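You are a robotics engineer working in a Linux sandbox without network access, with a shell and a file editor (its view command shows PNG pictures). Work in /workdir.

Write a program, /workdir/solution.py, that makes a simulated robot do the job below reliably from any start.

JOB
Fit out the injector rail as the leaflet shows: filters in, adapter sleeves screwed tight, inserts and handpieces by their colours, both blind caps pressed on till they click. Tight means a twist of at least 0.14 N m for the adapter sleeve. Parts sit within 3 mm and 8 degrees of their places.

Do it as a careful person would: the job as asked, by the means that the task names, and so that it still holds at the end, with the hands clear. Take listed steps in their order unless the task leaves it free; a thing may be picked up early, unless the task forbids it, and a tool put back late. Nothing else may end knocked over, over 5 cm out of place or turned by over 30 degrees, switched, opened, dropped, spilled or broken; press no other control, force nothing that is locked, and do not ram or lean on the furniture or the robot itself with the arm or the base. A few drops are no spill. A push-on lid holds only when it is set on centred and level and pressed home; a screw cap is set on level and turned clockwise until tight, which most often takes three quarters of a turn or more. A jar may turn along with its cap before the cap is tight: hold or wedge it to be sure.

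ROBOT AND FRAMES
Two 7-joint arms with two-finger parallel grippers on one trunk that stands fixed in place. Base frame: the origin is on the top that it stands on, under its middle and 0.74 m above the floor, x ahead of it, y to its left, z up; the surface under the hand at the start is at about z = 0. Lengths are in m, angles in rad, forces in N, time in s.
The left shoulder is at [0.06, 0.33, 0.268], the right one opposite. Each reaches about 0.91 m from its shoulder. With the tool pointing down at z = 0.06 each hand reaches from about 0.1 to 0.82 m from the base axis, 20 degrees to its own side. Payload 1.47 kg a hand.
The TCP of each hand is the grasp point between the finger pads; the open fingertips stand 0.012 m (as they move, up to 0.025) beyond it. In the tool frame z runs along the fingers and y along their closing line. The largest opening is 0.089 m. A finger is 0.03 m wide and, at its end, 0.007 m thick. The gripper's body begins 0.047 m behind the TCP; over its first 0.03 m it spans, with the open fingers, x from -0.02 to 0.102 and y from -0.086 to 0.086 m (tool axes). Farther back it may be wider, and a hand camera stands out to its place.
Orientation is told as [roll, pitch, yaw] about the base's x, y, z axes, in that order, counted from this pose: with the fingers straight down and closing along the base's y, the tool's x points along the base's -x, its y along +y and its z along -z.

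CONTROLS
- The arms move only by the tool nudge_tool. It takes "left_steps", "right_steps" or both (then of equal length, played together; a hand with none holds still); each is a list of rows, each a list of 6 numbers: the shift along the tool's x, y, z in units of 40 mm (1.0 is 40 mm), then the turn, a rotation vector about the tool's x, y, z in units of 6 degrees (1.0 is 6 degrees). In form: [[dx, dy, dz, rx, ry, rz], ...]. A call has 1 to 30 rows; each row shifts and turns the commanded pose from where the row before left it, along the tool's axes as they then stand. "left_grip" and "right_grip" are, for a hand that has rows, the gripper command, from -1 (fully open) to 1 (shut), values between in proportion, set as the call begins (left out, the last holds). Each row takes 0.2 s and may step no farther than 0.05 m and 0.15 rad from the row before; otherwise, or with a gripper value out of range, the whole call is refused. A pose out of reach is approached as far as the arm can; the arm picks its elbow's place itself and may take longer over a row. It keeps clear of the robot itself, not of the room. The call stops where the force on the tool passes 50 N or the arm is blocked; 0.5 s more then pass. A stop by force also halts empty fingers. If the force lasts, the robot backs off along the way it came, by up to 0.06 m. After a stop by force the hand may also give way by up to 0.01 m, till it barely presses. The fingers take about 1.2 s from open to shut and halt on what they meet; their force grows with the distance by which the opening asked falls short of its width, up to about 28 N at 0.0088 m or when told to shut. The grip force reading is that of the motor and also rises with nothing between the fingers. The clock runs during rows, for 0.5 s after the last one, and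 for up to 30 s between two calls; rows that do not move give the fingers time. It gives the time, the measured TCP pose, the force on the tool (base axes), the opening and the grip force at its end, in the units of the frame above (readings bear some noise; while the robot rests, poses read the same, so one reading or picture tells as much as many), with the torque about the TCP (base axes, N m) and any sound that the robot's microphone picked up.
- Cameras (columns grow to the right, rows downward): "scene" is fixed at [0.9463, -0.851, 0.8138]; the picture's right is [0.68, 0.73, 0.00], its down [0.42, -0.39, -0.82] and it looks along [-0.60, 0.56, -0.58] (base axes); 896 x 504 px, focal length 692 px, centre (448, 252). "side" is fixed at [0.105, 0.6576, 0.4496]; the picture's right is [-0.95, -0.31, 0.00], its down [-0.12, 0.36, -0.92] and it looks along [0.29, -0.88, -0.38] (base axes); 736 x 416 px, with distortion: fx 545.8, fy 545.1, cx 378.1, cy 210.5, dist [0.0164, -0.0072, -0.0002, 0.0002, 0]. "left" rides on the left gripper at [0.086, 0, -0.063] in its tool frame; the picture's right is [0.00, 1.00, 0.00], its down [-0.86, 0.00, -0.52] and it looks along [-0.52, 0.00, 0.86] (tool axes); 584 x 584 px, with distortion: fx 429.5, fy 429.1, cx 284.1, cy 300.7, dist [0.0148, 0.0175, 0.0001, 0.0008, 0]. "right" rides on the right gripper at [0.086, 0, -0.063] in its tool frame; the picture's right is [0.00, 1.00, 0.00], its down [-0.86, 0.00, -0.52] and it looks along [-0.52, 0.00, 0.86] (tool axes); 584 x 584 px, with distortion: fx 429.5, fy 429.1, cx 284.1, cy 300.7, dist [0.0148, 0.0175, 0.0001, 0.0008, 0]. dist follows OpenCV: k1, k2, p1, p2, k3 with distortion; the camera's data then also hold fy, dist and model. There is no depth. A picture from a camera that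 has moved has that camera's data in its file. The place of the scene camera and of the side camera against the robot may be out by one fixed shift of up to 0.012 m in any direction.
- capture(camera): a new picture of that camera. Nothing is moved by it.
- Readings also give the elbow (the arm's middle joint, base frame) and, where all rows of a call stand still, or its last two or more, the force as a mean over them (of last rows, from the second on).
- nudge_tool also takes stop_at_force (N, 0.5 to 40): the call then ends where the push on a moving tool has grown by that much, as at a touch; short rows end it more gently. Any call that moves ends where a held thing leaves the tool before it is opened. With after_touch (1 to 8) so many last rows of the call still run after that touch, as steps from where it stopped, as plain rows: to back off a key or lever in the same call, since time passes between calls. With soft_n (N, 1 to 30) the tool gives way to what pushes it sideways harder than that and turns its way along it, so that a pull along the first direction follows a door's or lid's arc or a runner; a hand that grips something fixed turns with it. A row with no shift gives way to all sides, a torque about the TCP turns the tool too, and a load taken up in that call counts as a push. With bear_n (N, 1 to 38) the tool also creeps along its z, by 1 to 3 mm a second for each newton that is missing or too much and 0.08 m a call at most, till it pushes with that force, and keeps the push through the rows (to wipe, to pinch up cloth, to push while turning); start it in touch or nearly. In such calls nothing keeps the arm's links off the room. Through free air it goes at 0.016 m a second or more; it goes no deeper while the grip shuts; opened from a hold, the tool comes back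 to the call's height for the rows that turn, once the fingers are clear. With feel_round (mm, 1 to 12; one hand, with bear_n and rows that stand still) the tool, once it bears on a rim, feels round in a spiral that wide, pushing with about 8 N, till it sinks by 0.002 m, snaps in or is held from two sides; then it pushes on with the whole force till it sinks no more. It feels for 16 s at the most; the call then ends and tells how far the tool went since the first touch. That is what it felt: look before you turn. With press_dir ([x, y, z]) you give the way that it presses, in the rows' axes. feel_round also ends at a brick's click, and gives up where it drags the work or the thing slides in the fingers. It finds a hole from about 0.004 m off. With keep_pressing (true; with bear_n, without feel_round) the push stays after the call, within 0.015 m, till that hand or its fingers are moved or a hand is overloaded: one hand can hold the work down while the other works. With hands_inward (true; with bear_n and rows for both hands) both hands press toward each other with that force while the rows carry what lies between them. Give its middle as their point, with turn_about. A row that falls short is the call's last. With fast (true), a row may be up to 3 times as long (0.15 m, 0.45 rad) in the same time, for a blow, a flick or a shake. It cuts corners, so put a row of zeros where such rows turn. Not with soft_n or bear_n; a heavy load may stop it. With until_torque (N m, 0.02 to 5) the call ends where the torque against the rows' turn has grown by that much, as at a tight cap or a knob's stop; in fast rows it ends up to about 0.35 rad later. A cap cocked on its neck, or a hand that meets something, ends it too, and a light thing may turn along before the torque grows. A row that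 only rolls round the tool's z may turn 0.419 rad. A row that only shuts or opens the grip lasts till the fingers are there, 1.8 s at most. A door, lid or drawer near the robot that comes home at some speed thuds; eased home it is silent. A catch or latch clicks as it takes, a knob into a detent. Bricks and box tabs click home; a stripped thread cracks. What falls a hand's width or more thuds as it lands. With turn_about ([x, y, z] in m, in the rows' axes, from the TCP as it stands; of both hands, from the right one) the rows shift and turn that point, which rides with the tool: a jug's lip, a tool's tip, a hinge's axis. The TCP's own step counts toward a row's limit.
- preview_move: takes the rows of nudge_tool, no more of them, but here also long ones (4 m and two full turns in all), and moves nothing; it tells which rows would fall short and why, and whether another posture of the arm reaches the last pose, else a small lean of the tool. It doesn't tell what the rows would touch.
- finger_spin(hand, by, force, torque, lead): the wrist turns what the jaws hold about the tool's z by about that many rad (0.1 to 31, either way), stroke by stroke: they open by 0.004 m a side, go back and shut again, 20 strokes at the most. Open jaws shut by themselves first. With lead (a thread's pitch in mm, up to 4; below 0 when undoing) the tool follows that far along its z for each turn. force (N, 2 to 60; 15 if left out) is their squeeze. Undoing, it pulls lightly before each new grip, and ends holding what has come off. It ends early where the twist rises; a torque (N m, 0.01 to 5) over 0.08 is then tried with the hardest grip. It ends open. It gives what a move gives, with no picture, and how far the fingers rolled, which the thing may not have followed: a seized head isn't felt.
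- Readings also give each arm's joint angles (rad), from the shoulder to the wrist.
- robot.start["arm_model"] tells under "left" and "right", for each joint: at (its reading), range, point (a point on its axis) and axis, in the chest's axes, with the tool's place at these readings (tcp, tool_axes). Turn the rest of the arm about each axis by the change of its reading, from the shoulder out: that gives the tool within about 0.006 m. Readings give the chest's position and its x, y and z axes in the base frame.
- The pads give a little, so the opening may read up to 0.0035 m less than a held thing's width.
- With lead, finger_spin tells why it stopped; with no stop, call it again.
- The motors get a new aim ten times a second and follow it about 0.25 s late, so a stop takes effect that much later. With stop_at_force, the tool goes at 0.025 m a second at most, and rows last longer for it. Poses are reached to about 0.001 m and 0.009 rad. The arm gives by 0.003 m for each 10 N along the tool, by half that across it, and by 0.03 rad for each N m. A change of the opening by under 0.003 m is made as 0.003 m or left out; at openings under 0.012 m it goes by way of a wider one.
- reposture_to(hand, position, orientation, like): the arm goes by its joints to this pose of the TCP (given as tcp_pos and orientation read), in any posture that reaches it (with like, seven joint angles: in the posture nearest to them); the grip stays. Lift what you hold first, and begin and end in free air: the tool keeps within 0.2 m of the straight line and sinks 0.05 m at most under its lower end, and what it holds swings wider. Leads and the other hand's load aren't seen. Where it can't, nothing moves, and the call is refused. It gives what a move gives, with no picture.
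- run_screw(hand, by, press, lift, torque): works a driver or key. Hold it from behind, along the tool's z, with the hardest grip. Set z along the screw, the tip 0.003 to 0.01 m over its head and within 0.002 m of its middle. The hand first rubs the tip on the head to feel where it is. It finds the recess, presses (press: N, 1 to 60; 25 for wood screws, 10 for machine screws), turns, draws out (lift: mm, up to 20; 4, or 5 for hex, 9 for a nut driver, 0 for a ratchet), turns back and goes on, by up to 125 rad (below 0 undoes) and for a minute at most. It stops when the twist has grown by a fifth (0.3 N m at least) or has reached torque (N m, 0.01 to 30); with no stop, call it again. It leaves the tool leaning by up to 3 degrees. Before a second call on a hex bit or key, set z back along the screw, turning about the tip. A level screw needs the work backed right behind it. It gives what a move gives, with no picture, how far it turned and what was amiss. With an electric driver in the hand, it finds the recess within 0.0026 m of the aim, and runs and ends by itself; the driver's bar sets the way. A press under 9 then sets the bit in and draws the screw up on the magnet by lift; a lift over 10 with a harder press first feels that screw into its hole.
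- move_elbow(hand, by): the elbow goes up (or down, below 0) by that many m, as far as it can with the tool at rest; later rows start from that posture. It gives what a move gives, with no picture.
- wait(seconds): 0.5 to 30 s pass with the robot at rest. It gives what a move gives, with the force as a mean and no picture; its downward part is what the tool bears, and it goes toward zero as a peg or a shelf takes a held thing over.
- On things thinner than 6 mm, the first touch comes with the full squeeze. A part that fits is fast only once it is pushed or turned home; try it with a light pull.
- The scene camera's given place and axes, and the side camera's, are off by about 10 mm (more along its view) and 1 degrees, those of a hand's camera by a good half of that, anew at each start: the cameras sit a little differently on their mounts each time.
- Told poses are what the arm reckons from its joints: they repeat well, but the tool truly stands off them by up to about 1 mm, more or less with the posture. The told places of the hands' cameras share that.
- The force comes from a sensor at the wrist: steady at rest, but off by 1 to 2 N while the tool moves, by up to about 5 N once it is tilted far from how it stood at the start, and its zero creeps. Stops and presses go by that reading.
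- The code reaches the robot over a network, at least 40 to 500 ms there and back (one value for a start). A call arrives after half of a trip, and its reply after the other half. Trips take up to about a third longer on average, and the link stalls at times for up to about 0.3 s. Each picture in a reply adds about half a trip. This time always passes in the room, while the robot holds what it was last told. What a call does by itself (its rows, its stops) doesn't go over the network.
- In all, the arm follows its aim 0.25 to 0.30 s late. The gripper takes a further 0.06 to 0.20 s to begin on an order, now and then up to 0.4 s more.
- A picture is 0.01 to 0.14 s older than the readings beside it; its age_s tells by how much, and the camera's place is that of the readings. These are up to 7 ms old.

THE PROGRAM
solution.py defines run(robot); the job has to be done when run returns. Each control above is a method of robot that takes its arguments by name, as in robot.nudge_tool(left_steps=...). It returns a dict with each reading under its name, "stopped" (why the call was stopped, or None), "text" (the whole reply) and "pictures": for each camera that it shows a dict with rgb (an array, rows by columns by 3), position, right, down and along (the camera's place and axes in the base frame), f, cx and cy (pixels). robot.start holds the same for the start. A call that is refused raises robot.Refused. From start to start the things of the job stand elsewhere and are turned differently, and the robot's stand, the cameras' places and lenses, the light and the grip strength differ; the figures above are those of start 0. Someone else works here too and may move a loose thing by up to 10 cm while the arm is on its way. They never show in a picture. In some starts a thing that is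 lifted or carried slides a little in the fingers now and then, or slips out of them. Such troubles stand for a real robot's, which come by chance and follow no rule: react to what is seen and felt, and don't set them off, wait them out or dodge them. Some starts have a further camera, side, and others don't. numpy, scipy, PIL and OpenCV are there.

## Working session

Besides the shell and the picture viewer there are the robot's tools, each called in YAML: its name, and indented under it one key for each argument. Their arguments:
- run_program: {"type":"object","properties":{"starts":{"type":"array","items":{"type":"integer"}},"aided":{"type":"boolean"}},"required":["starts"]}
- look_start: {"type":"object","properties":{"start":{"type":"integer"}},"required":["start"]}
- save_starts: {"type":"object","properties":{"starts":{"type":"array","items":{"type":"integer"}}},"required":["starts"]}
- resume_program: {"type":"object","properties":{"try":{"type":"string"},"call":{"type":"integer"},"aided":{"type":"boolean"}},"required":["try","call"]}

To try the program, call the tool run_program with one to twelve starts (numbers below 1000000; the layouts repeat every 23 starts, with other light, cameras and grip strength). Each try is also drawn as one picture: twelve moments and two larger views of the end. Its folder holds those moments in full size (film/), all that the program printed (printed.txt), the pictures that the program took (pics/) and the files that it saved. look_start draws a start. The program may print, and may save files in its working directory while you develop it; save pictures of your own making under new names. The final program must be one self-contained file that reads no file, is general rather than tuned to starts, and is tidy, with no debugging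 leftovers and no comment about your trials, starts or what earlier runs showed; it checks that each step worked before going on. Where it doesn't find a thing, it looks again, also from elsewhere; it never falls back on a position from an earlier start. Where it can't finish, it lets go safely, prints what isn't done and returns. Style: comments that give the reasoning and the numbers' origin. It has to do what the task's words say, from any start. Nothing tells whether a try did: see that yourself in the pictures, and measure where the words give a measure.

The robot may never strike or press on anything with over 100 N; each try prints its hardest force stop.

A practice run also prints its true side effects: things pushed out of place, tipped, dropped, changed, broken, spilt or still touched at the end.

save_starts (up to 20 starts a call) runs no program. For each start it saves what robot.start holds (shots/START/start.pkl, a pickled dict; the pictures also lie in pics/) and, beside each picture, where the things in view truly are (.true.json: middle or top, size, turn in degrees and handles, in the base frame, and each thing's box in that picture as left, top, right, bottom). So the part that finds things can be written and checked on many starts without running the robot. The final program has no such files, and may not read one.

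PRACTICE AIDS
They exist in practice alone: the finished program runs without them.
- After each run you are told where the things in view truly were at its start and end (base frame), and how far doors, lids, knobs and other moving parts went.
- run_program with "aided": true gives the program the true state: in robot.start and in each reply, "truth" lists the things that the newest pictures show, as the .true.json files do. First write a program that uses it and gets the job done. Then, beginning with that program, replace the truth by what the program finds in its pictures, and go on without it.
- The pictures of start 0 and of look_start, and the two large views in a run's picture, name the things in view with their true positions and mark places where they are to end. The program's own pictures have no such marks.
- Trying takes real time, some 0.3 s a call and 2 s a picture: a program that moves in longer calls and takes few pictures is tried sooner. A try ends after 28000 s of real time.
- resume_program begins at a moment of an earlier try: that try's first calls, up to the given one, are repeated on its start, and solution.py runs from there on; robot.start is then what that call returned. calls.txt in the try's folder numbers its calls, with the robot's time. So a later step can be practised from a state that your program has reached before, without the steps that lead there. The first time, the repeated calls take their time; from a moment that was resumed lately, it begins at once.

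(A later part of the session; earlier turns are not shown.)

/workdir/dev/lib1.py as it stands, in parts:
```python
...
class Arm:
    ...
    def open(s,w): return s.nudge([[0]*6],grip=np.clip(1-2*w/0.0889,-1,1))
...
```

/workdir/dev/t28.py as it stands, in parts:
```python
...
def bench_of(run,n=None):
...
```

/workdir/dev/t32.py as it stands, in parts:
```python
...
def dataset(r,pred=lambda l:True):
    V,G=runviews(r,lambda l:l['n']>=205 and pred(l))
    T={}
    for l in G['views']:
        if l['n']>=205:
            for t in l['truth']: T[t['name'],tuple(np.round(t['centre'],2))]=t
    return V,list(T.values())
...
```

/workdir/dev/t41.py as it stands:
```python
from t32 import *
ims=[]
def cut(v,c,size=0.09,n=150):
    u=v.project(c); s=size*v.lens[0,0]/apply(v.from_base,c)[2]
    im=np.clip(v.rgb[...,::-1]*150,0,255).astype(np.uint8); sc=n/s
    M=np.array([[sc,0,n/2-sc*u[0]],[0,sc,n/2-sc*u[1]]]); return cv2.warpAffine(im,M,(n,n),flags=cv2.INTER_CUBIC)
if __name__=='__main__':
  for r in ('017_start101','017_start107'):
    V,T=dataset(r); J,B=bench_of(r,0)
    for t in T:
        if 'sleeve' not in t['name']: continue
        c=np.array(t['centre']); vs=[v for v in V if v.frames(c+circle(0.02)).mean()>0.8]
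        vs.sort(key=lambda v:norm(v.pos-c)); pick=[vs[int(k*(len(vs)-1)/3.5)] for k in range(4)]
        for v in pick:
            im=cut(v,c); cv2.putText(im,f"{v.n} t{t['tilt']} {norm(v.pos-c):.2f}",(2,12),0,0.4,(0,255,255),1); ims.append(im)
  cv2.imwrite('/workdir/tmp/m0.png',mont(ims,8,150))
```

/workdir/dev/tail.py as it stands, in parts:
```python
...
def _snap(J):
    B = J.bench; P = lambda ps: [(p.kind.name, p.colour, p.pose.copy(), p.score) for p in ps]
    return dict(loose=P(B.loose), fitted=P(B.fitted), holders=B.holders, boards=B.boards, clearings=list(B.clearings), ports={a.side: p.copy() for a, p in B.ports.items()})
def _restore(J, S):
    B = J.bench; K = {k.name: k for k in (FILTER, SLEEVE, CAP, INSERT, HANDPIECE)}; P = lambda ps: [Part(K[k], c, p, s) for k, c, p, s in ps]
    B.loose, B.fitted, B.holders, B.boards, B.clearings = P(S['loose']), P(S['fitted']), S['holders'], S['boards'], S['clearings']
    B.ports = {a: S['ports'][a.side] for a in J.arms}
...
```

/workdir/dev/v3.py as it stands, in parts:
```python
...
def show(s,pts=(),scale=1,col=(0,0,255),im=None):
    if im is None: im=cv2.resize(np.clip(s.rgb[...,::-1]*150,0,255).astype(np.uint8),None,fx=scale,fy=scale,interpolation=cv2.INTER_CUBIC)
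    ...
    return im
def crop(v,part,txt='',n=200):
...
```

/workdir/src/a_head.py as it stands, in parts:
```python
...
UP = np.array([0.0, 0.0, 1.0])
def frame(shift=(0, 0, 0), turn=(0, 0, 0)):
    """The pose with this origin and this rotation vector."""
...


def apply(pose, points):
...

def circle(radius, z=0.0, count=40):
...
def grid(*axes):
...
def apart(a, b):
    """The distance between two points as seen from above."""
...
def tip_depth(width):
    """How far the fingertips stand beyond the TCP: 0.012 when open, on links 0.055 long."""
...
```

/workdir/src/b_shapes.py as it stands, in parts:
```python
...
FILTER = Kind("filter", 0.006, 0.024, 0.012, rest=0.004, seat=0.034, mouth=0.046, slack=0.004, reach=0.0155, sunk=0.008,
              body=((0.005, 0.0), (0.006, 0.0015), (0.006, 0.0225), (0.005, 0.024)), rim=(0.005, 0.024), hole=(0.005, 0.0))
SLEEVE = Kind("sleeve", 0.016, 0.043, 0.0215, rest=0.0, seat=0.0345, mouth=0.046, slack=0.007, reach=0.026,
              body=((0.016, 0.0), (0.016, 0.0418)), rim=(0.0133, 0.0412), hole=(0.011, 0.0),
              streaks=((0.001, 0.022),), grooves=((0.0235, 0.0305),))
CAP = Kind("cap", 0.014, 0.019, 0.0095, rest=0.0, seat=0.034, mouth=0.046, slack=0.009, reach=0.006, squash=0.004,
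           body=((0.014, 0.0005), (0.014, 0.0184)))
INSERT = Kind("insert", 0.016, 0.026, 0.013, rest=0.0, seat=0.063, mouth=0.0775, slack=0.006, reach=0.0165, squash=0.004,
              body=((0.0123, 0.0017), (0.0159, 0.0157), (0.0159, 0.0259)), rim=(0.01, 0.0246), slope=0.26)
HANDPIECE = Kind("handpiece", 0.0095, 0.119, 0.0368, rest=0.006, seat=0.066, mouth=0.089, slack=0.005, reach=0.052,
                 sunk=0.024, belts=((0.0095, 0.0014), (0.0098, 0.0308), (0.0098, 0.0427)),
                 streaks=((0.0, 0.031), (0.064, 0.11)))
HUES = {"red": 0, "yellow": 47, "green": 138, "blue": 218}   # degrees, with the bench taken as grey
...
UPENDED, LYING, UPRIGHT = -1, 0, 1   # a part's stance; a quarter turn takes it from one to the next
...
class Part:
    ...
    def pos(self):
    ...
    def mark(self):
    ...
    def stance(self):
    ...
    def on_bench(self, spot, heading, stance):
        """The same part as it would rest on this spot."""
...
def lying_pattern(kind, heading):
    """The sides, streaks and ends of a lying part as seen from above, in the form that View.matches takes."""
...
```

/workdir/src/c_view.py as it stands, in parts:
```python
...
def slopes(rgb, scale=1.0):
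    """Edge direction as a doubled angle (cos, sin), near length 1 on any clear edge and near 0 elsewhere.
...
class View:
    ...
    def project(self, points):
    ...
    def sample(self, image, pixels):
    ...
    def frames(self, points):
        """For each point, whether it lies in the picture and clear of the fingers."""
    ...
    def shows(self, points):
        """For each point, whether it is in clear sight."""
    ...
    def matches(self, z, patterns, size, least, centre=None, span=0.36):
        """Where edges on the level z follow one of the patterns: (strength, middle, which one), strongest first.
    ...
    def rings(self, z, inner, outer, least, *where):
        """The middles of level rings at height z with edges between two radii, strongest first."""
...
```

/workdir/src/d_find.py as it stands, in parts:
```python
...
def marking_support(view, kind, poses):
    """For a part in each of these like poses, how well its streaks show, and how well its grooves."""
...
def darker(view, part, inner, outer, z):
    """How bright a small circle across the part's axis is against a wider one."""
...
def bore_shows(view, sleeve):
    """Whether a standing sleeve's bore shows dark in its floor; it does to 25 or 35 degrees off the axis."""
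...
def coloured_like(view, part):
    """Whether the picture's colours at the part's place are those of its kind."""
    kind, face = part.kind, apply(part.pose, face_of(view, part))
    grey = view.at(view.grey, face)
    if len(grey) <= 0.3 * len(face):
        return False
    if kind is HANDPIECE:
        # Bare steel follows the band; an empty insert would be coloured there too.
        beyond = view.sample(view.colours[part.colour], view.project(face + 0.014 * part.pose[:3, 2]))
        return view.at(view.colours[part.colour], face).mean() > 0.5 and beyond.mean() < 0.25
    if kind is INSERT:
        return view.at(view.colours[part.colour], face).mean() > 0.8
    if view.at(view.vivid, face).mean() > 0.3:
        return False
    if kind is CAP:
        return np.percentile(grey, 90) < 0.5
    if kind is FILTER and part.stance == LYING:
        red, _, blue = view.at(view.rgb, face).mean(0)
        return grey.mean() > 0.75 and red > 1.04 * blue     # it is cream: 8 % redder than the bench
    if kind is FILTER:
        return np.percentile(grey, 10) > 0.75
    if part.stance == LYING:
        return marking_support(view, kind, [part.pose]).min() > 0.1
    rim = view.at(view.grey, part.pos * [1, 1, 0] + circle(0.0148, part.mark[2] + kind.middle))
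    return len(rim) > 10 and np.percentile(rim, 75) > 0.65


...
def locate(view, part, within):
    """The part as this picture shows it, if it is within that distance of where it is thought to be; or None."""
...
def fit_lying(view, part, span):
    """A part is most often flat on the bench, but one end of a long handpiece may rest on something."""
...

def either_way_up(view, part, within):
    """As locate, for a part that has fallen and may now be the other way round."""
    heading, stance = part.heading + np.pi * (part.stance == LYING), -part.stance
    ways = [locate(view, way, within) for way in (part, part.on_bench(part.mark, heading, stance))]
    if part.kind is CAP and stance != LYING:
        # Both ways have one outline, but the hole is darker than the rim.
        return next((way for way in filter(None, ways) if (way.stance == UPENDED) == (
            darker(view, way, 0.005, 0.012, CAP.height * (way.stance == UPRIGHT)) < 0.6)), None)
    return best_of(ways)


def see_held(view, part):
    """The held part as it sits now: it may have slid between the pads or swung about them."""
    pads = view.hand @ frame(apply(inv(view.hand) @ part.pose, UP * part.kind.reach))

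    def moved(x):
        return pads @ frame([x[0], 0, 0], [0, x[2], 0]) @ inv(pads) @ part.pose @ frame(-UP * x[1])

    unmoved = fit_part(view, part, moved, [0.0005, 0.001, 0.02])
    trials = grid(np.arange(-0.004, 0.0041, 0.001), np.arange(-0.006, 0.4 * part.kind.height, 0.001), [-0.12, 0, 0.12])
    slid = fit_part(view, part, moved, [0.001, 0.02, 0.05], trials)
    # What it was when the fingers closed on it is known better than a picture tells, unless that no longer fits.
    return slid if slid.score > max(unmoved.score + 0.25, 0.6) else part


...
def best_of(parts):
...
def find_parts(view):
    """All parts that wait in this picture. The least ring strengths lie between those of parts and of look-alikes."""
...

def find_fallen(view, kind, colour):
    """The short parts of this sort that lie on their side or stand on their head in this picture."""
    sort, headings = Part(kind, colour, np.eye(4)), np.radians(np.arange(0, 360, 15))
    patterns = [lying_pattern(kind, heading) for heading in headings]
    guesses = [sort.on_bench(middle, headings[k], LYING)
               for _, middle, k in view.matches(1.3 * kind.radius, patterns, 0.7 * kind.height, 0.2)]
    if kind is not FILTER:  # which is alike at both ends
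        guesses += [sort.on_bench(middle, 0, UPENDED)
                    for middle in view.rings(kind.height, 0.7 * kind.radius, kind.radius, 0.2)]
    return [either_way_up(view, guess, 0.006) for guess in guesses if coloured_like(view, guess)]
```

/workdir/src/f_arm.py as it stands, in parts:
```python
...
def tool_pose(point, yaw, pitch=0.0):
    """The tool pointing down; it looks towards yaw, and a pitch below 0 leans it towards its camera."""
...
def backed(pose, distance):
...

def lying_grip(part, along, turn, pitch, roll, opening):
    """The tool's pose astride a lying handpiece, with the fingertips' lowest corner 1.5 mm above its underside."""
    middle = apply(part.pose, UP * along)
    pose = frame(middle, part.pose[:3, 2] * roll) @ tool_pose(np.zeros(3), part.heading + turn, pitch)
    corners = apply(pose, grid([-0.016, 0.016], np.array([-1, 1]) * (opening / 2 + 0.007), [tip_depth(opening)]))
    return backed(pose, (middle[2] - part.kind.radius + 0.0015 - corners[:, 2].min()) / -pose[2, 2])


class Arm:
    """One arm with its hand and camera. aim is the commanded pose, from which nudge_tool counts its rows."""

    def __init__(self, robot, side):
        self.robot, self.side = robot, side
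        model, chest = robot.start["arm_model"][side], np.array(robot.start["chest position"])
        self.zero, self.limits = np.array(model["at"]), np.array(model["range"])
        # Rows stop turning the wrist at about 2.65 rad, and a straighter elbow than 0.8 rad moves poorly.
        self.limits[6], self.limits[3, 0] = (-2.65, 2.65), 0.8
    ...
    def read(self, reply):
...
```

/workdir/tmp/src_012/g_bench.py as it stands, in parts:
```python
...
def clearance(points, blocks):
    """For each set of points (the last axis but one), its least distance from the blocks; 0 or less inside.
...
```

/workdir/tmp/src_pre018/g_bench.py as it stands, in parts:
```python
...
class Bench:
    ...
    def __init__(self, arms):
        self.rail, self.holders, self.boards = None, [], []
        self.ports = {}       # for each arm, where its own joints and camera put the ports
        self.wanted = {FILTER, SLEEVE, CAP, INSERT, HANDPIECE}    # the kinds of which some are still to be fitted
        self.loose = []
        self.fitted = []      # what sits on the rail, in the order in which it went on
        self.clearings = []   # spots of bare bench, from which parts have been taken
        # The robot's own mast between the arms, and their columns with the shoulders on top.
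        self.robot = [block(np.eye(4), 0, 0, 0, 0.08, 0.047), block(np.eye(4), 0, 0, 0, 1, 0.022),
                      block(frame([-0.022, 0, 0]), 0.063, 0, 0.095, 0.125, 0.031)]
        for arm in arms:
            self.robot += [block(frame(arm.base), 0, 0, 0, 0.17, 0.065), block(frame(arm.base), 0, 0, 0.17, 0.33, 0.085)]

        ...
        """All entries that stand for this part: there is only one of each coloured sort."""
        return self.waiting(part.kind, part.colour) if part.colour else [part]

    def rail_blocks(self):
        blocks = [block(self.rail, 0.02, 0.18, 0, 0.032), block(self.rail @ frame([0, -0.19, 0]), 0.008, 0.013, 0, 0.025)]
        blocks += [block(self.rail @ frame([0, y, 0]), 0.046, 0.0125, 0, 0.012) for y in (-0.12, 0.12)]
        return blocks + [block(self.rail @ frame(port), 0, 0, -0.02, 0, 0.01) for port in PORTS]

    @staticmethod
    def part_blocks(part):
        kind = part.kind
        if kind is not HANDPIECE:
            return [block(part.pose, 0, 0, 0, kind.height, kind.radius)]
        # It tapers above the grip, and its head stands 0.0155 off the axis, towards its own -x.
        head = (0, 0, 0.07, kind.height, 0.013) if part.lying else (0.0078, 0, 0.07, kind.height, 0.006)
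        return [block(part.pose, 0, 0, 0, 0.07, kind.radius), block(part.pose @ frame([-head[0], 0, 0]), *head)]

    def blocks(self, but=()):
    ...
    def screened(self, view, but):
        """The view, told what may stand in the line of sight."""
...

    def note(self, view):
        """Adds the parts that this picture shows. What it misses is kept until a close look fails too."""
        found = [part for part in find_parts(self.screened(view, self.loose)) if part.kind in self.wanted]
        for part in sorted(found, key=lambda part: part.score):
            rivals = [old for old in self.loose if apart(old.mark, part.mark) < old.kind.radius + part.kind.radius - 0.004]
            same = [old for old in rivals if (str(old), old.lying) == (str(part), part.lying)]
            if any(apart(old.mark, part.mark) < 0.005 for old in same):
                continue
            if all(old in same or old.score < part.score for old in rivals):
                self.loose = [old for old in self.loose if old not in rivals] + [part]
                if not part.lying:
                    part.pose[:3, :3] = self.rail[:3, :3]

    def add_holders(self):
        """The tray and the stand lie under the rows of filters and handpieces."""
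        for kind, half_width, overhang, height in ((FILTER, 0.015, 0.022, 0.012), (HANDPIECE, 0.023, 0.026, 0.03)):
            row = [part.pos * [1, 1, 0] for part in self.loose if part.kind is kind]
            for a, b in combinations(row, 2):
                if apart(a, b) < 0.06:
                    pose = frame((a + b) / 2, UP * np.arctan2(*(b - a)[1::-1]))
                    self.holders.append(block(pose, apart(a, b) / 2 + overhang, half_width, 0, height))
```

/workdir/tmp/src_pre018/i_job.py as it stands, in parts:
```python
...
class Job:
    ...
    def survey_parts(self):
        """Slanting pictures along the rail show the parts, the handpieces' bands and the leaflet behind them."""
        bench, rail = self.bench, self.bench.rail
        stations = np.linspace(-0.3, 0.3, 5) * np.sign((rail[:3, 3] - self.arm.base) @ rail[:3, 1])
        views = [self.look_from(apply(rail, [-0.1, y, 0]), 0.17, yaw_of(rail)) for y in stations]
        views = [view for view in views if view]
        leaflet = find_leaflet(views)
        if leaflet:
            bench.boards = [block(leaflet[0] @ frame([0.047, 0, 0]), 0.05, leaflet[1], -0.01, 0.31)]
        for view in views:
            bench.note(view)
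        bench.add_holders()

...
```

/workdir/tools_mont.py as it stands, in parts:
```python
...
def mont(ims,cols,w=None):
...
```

```bash
cd /workdir && python3 - <<'E'
def sub(path, old, new):
    s=open(path).read(); assert s.count(old)==1, (path, s.count(old), old[:70]); open(path,'w').write(s.replace(old,new))
def between(path, a, b, new):
    s=open(path).read(); i=s.index(a); j=s.index(b,i) if b else len(s); open(path,'w').write(s[:i]+new+s[j:])
p='src/d_find.py'
sub(p,'return marking_support(view, kind, [part.pose]).min() > 0.1','return marking_support(view, kind, [part.pose])[0, 0] > 0.15')
between(p,'def either_way_up(','def see_held(','''def either_way_up(view, part, within):
    """As locate, for a part that may have fallen and be the other way round from what is thought."""
    def merit(way):
        if way.stance == LYING:
            return way.score + marking_support(view, way.kind, [way.pose]).sum()
        if way.kind is CAP:     # both ways have one outline, but the hole is darker than the rim
            return (darker(view, way, 0.005, 0.012, CAP.height * (way.stance == UPRIGHT)) - 0.65) * way.stance
        return way.score

    seen = locate(view, part, within)
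    if part.kind in (FILTER, HANDPIECE):    # the one is alike at both ends, the other is not mistaken
        return seen
    other = locate(view, part.on_bench(part.mark, part.heading + np.pi, -part.stance), within)
    return other if other and (not seen or merit(other) > merit(seen) + 0.05) else seen


''')
between(p,'def find_fallen(',None,'''def find_fallen(view, kind, colour):
    """The short parts of this sort that lie on their side or stand on their head, within 0.25 of the camera's foot."""
    sort, headings, where = Part(kind, colour, np.eye(4)), np.radians(np.arange(0, 180, 15)), (view.pos, 0.25)
    patterns = [lying_pattern(kind, heading) for heading in headings]
    guesses = [sort.on_bench(middle, headings[k], LYING)
               for _, middle, k in view.matches(1.3 * kind.radius, patterns, 0.7 * kind.height, 0.3, *where)]
    if kind is not FILTER:
        guesses += [sort.on_bench(middle, 0, UPENDED)
                    for middle in view.rings(kind.height, 0.7 * kind.radius, kind.radius, 0.2, *where)]
    found = filter(None, [either_way_up(view, guess, 0.006) for guess in guesses if coloured_like(view, guess)])
    return [part for part in found if kind is not SLEEVE or part.stance == LYING or bore_shows(view, part)]


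def bare(view, spots):
    """For each spot, whether the picture shows nothing but plain bench for 0.04 round it."""
    disc = grid(*[np.linspace(-0.04, 0.04, 21)] * 2, [0])
    pixels = view.project(spots[:, None] + disc[norm(disc, axis=1) <= 0.04])
    plain = view.clear & ~view.vivid & (view.grey > 0.65) & (norm(view.slopes[1.5], axis=2) < 0.35)
    return view.sample(plain, pixels).all(1) & (norm(spots - view.pos, axis=1) < 0.55)
''')

p='src/f_arm.py'
between(p,'def lying_grip(','class Arm:','''def foothold(size):
    """How far the fingertips stay off the bench when they hold a fallen part that is this high."""
    return max(0.0015, 0.35 * size - 0.006)


def fingertips(width, opening):
    return grid([-0.016, 0.016], np.array([-1, 1]) * (opening / 2 + 0.007), [tip_depth(width)])


def lying_grip(part, turn, aside, pitch, roll, width, opening):
    """The tool's pose astride a lying part: turned against its axis, and set aside along the pads."""
    pose = frame(part.mark, part.pose[:3, 2] * roll) @ tool_pose(np.zeros(3), part.heading + turn, pitch)
    pose = frame(aside * np.cross(pose[:3, 1], UP)) @ pose
    lowest = part.mark[2] - part.kind.radius + foothold(2 * part.kind.radius)
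    return backed(pose, (lowest - apply(pose, fingertips(width, opening))[:, 2].min()) / -pose[2, 2])


def corner_grip(part, pitch):
    """A leaning grip whose fingertips clear the bench both now and after the quarter turn to the next stance."""
    kind, width = part.kind, 2 * part.kind.radius
    pose, ups, lacking = tool_pose(part.mark, part.heading + np.pi * (pitch < 0), pitch), [], []
    for state in (part, part.on_bench(part.mark, part.heading, part.stance + 1)):
        into = state.pose @ inv(part.pose)
        ups.append(into[2, :3])
        lacking.append(foothold(width if state.stance == LYING else kind.height)
                       - apply(into @ pose, fingertips(width, width))[:, 2].min())
    return frame(np.linalg.solve([*ups, pose[:3, 1]], [*lacking, 0])) @ pose


''')

p='src/g_bench.py'
sub(p,'''        self.clearings = []   # spots of bare bench, from which parts have been taken
''','''        self.fallen = set()   # the kinds of which one may have fallen
        self.clearings = set()   # (x, y) of spots that a picture has shown bare
''')
sub(p,'''if part.lying else (0.0078''','''if part.stance == LYING else (0.0078''')
between(p,'    def note(','    def add_holders(','''    def note(self, view, *sort):
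        """Adds the parts that this picture shows, and the fallen ones of that sort (kind, colour) if one is given.

        What it misses is kept until a close look fails too.
        """
        found = [part for part in find_parts(self.screened(view, self.loose)) if part.kind in self.wanted]
        if sort and sort[0] is not HANDPIECE:
            fixed = self.blocks(self.loose)
            found += [part for part in find_fallen(view, *sort) if clearance(part.mark[None], fixed) > part.kind.radius / 3]
        for part in sorted(found, key=lambda part: part.score):
            rivals = [old for old in self.loose if apart(old.mark, part.mark) < self.girth(old) + self.girth(part) - 0.004]
            same = [old for old in rivals if (str(old), old.stance == LYING) == (str(part), part.stance == LYING)]
            if any(apart(old.mark, part.mark) < 0.005 for old in same):
                continue
            if all(old in same or old.score < part.score for old in rivals):
                self.loose = [old for old in self.loose if old not in rivals] + [part]
                if part.stance == UPRIGHT:
                    part.pose[:3, :3] = self.rail[:3, :3]
        spots = apply(self.rail, grid(np.linspace(-0.14, 0.14, 15), np.linspace(-0.36, 0.36, 19), [0]))
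        self.clearings |= {(x, y) for x, y, _ in spots[bare(view, spots)]}

    @staticmethod
    def girth(part):
        return min(part.kind.radius, part.kind.height / 2) if part.stance == LYING else part.kind.radius

''')
sub(p,'self.girth(old) + self.girth(part)','old.kind.radius + part.kind.radius')
between(p,'    @staticmethod\n    def girth','    def add_holders(','')
E
cd dev && sed -i 's/list(B.clearings)/set(B.clearings)/' tail.py && sed -i "s/S\['clearings'\]/(S['clearings'] if isinstance(S['clearings'],set) else set())/" tail.py t28.py && cat > t43.py <<'E'
from t41 import *
K={'filter':FILTER,'sleeve':SLEEVE,'insert':INSERT,'cap':CAP}
CAPS={'017_start101':[([0.350,-0.262,0.01],180),([0.425,-0.06,0.014],90)],'017_start107':[([0.349,-0.022,0.01],180),([0.427,-0.281,0.01],180)]}
def bench2(r):
    J,B=bench_of(r,0); B.loose=[p for p in B.loose if p.kind is HANDPIECE]; return J,B
if __name__=='__main__':
 for name in sys.argv[1:]:
  kind=K[name]
  for r in ('017_start101','017_start107'):
    V,T=dataset(r,lambda l:l['hand'][2,3]>0.25); J,B=bench2(r); T=[t for t in T if name in t['name']] or [dict(centre=c,tilt=t) for c,t in CAPS[r]]; V=V[::2]
    res={i:[] for i in range(len(T))}; fp=[]; t0=time.time()
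    for v in V:
        B.screened(v,B.loose); fixed=B.blocks(B.loose)
        F=[p for c in (HUES if kind is INSERT else ['']) for p in find_fallen(v,kind,c) if clearance(p.mark[None],fixed)>kind.radius/3]
        for i,t in enumerate(T):
            c=np.array(t['centre']); m=[p for p in F if apart(p.mark,c)<0.013]; F=[p for p in F if p not in m]
            if m: res[i].append('+'.join(f'{"ULI"[1-p.stance]}{np.degrees(p.heading)*(p.stance==0):.0f}/{apart(p.mark,c)*1e3:.0f}/{p.score:.1f}' for p in m))
            elif v.frames(c+circle(0.025)).all() and apart(v.pos,c)<0.23: res[i].append(f'MISS{v.n}'+('' if v.shows(c+circle(0.02)).all() else 's'))
        fp+=[f'{v.n}:{"ULI"[1-p.stance]}{p.mark[:2].round(2)}{p.score:.2f}' for p in F]
    for i,t in enumerate(T): print(name,t['centre'],t['tilt'],' '.join(res[i]))
    print('FP',len(fp),' '.join(fp[:14]),f'{(time.time()-t0)/len(V):.1f}s')
E
python3 t43.py sleeve cap & python3 t43.py filter insert > /tmp/f.txt; wait; cat /tmp/f.txt
```

```text
sleeve [0.443, 0.057, 0.015] 90 L-93/2/0.8 L-94/1/0.7
sleeve [0.307, 0.035, 0.015] 90 L-96/2/0.7 L-96/9/0.4 L-93/6/0.5
sleeve [0.375, -0.223, 0.015] 90 L-96/6/0.6 L-99/6/0.5
sleeve [0.415, 0.015, 0.015] 90 L-78/1/0.7 L-83/6/0.4 L-78/1/0.6 L-78/5/0.4
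FP 6 205:L[ 0.35 -0.22]0.43 205:L[ 0.23 -0.29]0.40 205:L[0.24 0.01]0.32 210:L[ 0.23 -0.03]0.32 210:L[0.24 0.39]0.31 220:L[0.43 0.01]0.31 1.3s
sleeve [0.207, 0.142, 0.016] 90 L-117/6/0.6 L-123/12/0.3
sleeve [0.435, -0.093, 0.022] 180 I-0/0/0.7 I-0/1/0.5 I-0/1/0.7 MISS290
sleeve [0.241, 0.07, 0.022] 0 U0/0/0.6 U0/0/0.7
sleeve [0.312, -0.183, 0.015] 90 L149/2/0.3 L144/6/0.5 L145/5/0.5 L149/5/0.7
FP 3 205:L[ 0.24 -0.06]0.32 210:L[ 0.23 -0.03]0.33 278:U[ 0.35 -0.03]0.32 1.2s
cap [0.35, -0.262, 0.01] 180 U0/8/1.0 U0/8/1.0
cap [0.425, -0.06, 0.014] 90 L38/2/1.0 MISS278 L38/1/1.0
FP 0  0.8s
cap [0.349, -0.022, 0.01] 180 I-0/2/1.0 I-0/0/1.0 I-0/1/1.0 I-0/1/1.0 I-0/0/1.0 I-0/1/1.0 L75/1/0.8+I-0/2/1.0+U0/3/0.8
cap [0.427, -0.281, 0.01] 180 MISS215s MISS278s
FP 0  0.9s
filter [0.447, 0.016, 0.006] 90 MISS220s MISS290s
filter [0.33, 0.166, 0.006] 90 L102/2/0.6 L102/2/0.7 MISS290
filter [0.298, 0.004, 0.006] 90 L151/1/0.6 MISS220s L151/0/0.5 MISS290s
filter [0.419, -0.177, 0.006] 90 L152/0/0.5
FP 2 210:L[0.37 0.4 ]0.47 220:L[0.35 0.41]0.55 0.6s
filter [0.45, -0.052, 0.006] 90 MISS215s MISS229s MISS278s
filter [0.43, 0.068, 0.006] 90 L133/0/0.5
filter [0.35, 0.039, 0.006] 90 L129/1/0.6 L129/1/0.6
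filter [0.267, 0.082, 0.006] 90 MISS210 L86/1/0.8
FP 1 229:L[ 0.32 -0.18]0.79 0.6s
insert [0.233, -0.409, 0.015] 75 L-20/1/0.8 MISS215
insert [0.245, -0.361, 0.013] 0 L-59/2/0.5+U0/1/0.9 U0/0/0.9
insert [0.202, -0.433, 0.015] 75 
insert [0.235, -0.445, 0.013] 0 
FP 1 220:L[0.26 0.38]0.48 2.3s
insert [0.335, -0.138, 0.015] 75 MISS205 MISS215 I-0/2/0.6 L47/1/0.5
insert [0.296, -0.37, 0.015] 75 L-31/4/0.6 L-6/5/0.6+I-0/3/0.5
insert [0.263, -0.442, 0.015] 75 
insert [0.208, -0.381, 0.016] 89 MISS205 MISS215
FP 1 220:L[0.26 0.38]0.55 2.2s
```

```bash
cd /workdir/dev && grep -n "def note" -A8 ../src/g_bench.py | head -12 && cat > t46.py <<'E'
from t43 import *
ims=[]
for r,pts in (('017_start101',[[0.447,0.016,0.006],[0.443,0.057,0.015],[0.425,-0.06,0.014]]),('017_start107',[[0.45,-0.052,0.006],[0.427,-0.281,0.01],[0.435,-0.093,0.022]])):
    J,B=bench2(r); into,half,_=B.boards[0]; P=inv(into)
    print(r,'normal',P[:3,0],'half',half,'foot',apply(P,[-half[0],0,-half[2]+0.01]))
    for p in pts: print(p,'in front of block face by',-(apply(into,p)[0]+half[0]))
    V,T=dataset(r,lambda l:l['n'] in (215,217,225,242))
    for v in V[:2]:
        line=apply(P,grid([-half[0]],np.linspace(-half[1],half[1],60),[-half[2]+0.01]))
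        ims.append(show(v,v.project(line),1))
cv2.imwrite('/workdir/tmp/m0.png',mont(ims[1::2],2,560))
E
python3 t46.py
```

```text
92:    def note(self, view, *sort):
93-        """Adds the parts that this picture shows, and the fallen ones of that sort (kind, colour) if one is given.
94-
95-        What it misses is kept until a close look fails too.
96-        """
97-        found = [part for part in find_parts(self.screened(view, self.loose)) if part.kind in self.wanted]
98-        if sort and sort[0] is not HANDPIECE:
99-            fixed = self.blocks(self.loose)
100-            found += [part for part in find_fallen(view, *sort) if clearance(part.mark[None], fixed) > part.kind.radius / 3]
017_start101 normal [ 0.8639 -0.0387 -0.5022] half [0.05   0.2395 0.16  ] foot [ 0.4378 -0.1588  0.0015]
[0.447, 0.016, 0.006] in front of block face by 0.0010716482919538167
[0.443, 0.057, 0.015] in front of block face by 0.01063204667977817
[0.425, -0.06, 0.014] in front of block face by 0.021156260948125047
017_start107 normal [ 0.8605 -0.0574 -0.5062] half [0.05   0.2393 0.16  ] foot [ 0.4473 -0.0789  0.0015]
[0.45, -0.052, 0.006] in front of block face by 0.0015262645920029877
[0.427, -0.281, 0.01] in front of block face by 0.01020405768476916
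[0.435, -0.093, 0.022] in front of block face by 0.02018112664569037
```

View /workdir/tmp/m0.png

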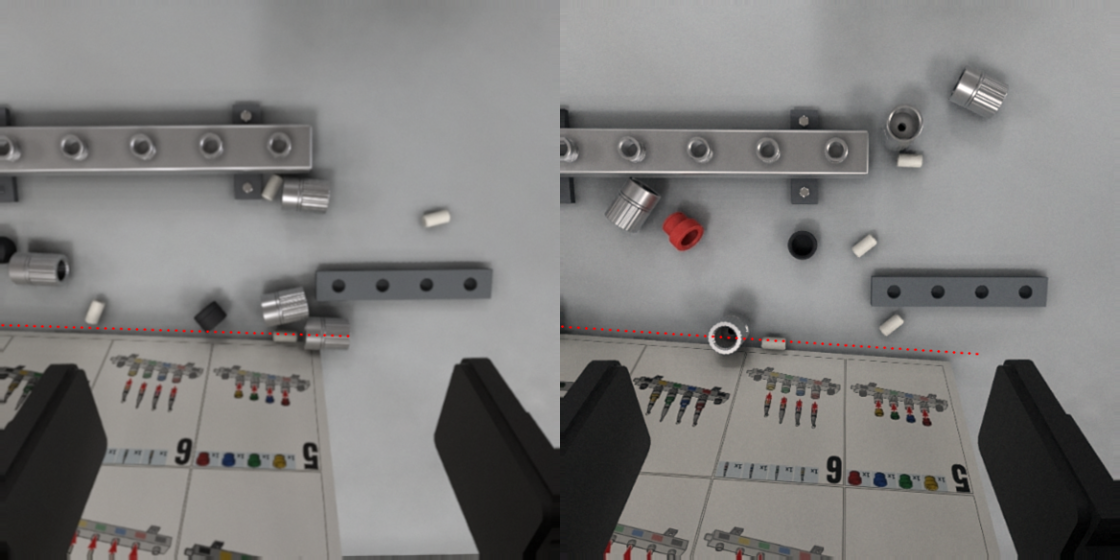

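```bash
cd /workdir/dev && sed -i 's/frame(\[0.047, 0, 0\]), 0.05, leaflet/frame([0.049, 0, 0]), 0.05, leaflet/' ../src/i_job.py && cat > t47.py <<'E'
from t43 import *
ims=[]
V,T=dataset('017_start107',lambda l:l['n'] in (205,215,217,237,243,249,256,292)); J,B=bench2('017_start107'); kind=INSERT; H=np.radians(np.arange(0,180,15))
for v in V:
    M=v.matches(1.3*kind.radius,[lying_pattern(kind,h) for h in H],0.7*kind.height,0.1,v.pos,0.25) if v.pos[2]>0.3 else []
    for t in T:
        c=np.array(t['centre'])
        if 'insert' in t['name'] and v.frames(c+circle(0.02)).all() and apart(v.pos,c)<0.25:
            s=Part(kind,t['name'].split()[0],np.eye(4))
            F=[fit_lying(v,s.on_bench(c,h,LYING),np.linspace(-0.004,0.004,7)) for h in np.radians(range(0,360,20))]; f=best_of(F)
            u=locate(v,s.on_bench(c,0,UPENDED),0.006); w=locate(v,s.on_bench(c,0,UPRIGHT),0.006)
            print(v.n,t['name'],t['tilt'],[(round(m[0],2),round(apart(m[1],c)*1e3),m[2]*15) for m in M if apart(m[1],c)<0.02],f'h{np.degrees(f.heading):.0f} {f.score:.2f} off {apart(f.mark,c)*1e3:.0f}',coloured_like(v,f),u and round(u.score,2),w and round(w.score,2))
            ims.append(crop(v,f,str(v.n),150))
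cv2.imwrite('/workdir/tmp/m0.png',mont(ims[:16],8,150))
E
python3 t47.py
```

```text
205 red insert 75 [(0.48, 1, np.int64(45))] h47 0.65 off 0 False None None
205 blue insert 75 [(0.4, 2, np.int64(150))] h78 1.00 off 1 False None None
205 yellow insert 89 [(0.52, 2, np.int64(0))] h13 0.55 off 3 True 0.59 None
215 red insert 75 [(0.6, 1, np.int64(45))] h48 0.96 off 1 True None None
215 blue insert 75 [(0.46, 1, np.int64(0))] h80 1.00 off 0 False 0.52 None
215 green insert 75 [(0.49, 10, np.int64(75)), (0.46, 2, np.int64(60))] h-119 0.94 off 2 False None None
215 yellow insert 89 [(0.62, 5, np.int64(105))] h97 0.51 off 4 False None None
217 red insert 75 [(0.45, 2, np.int64(135))] h48 0.99 off 1 False None None
243 blue insert 75 [] h74 0.91 off 2 False None None
243 green insert 75 [] h-106 0.45 off 6 True None None
243 yellow insert 89 [] h78 0.38 off 3 False None None
256 green insert 75 [] h-101 0.47 off 2 False None None
```

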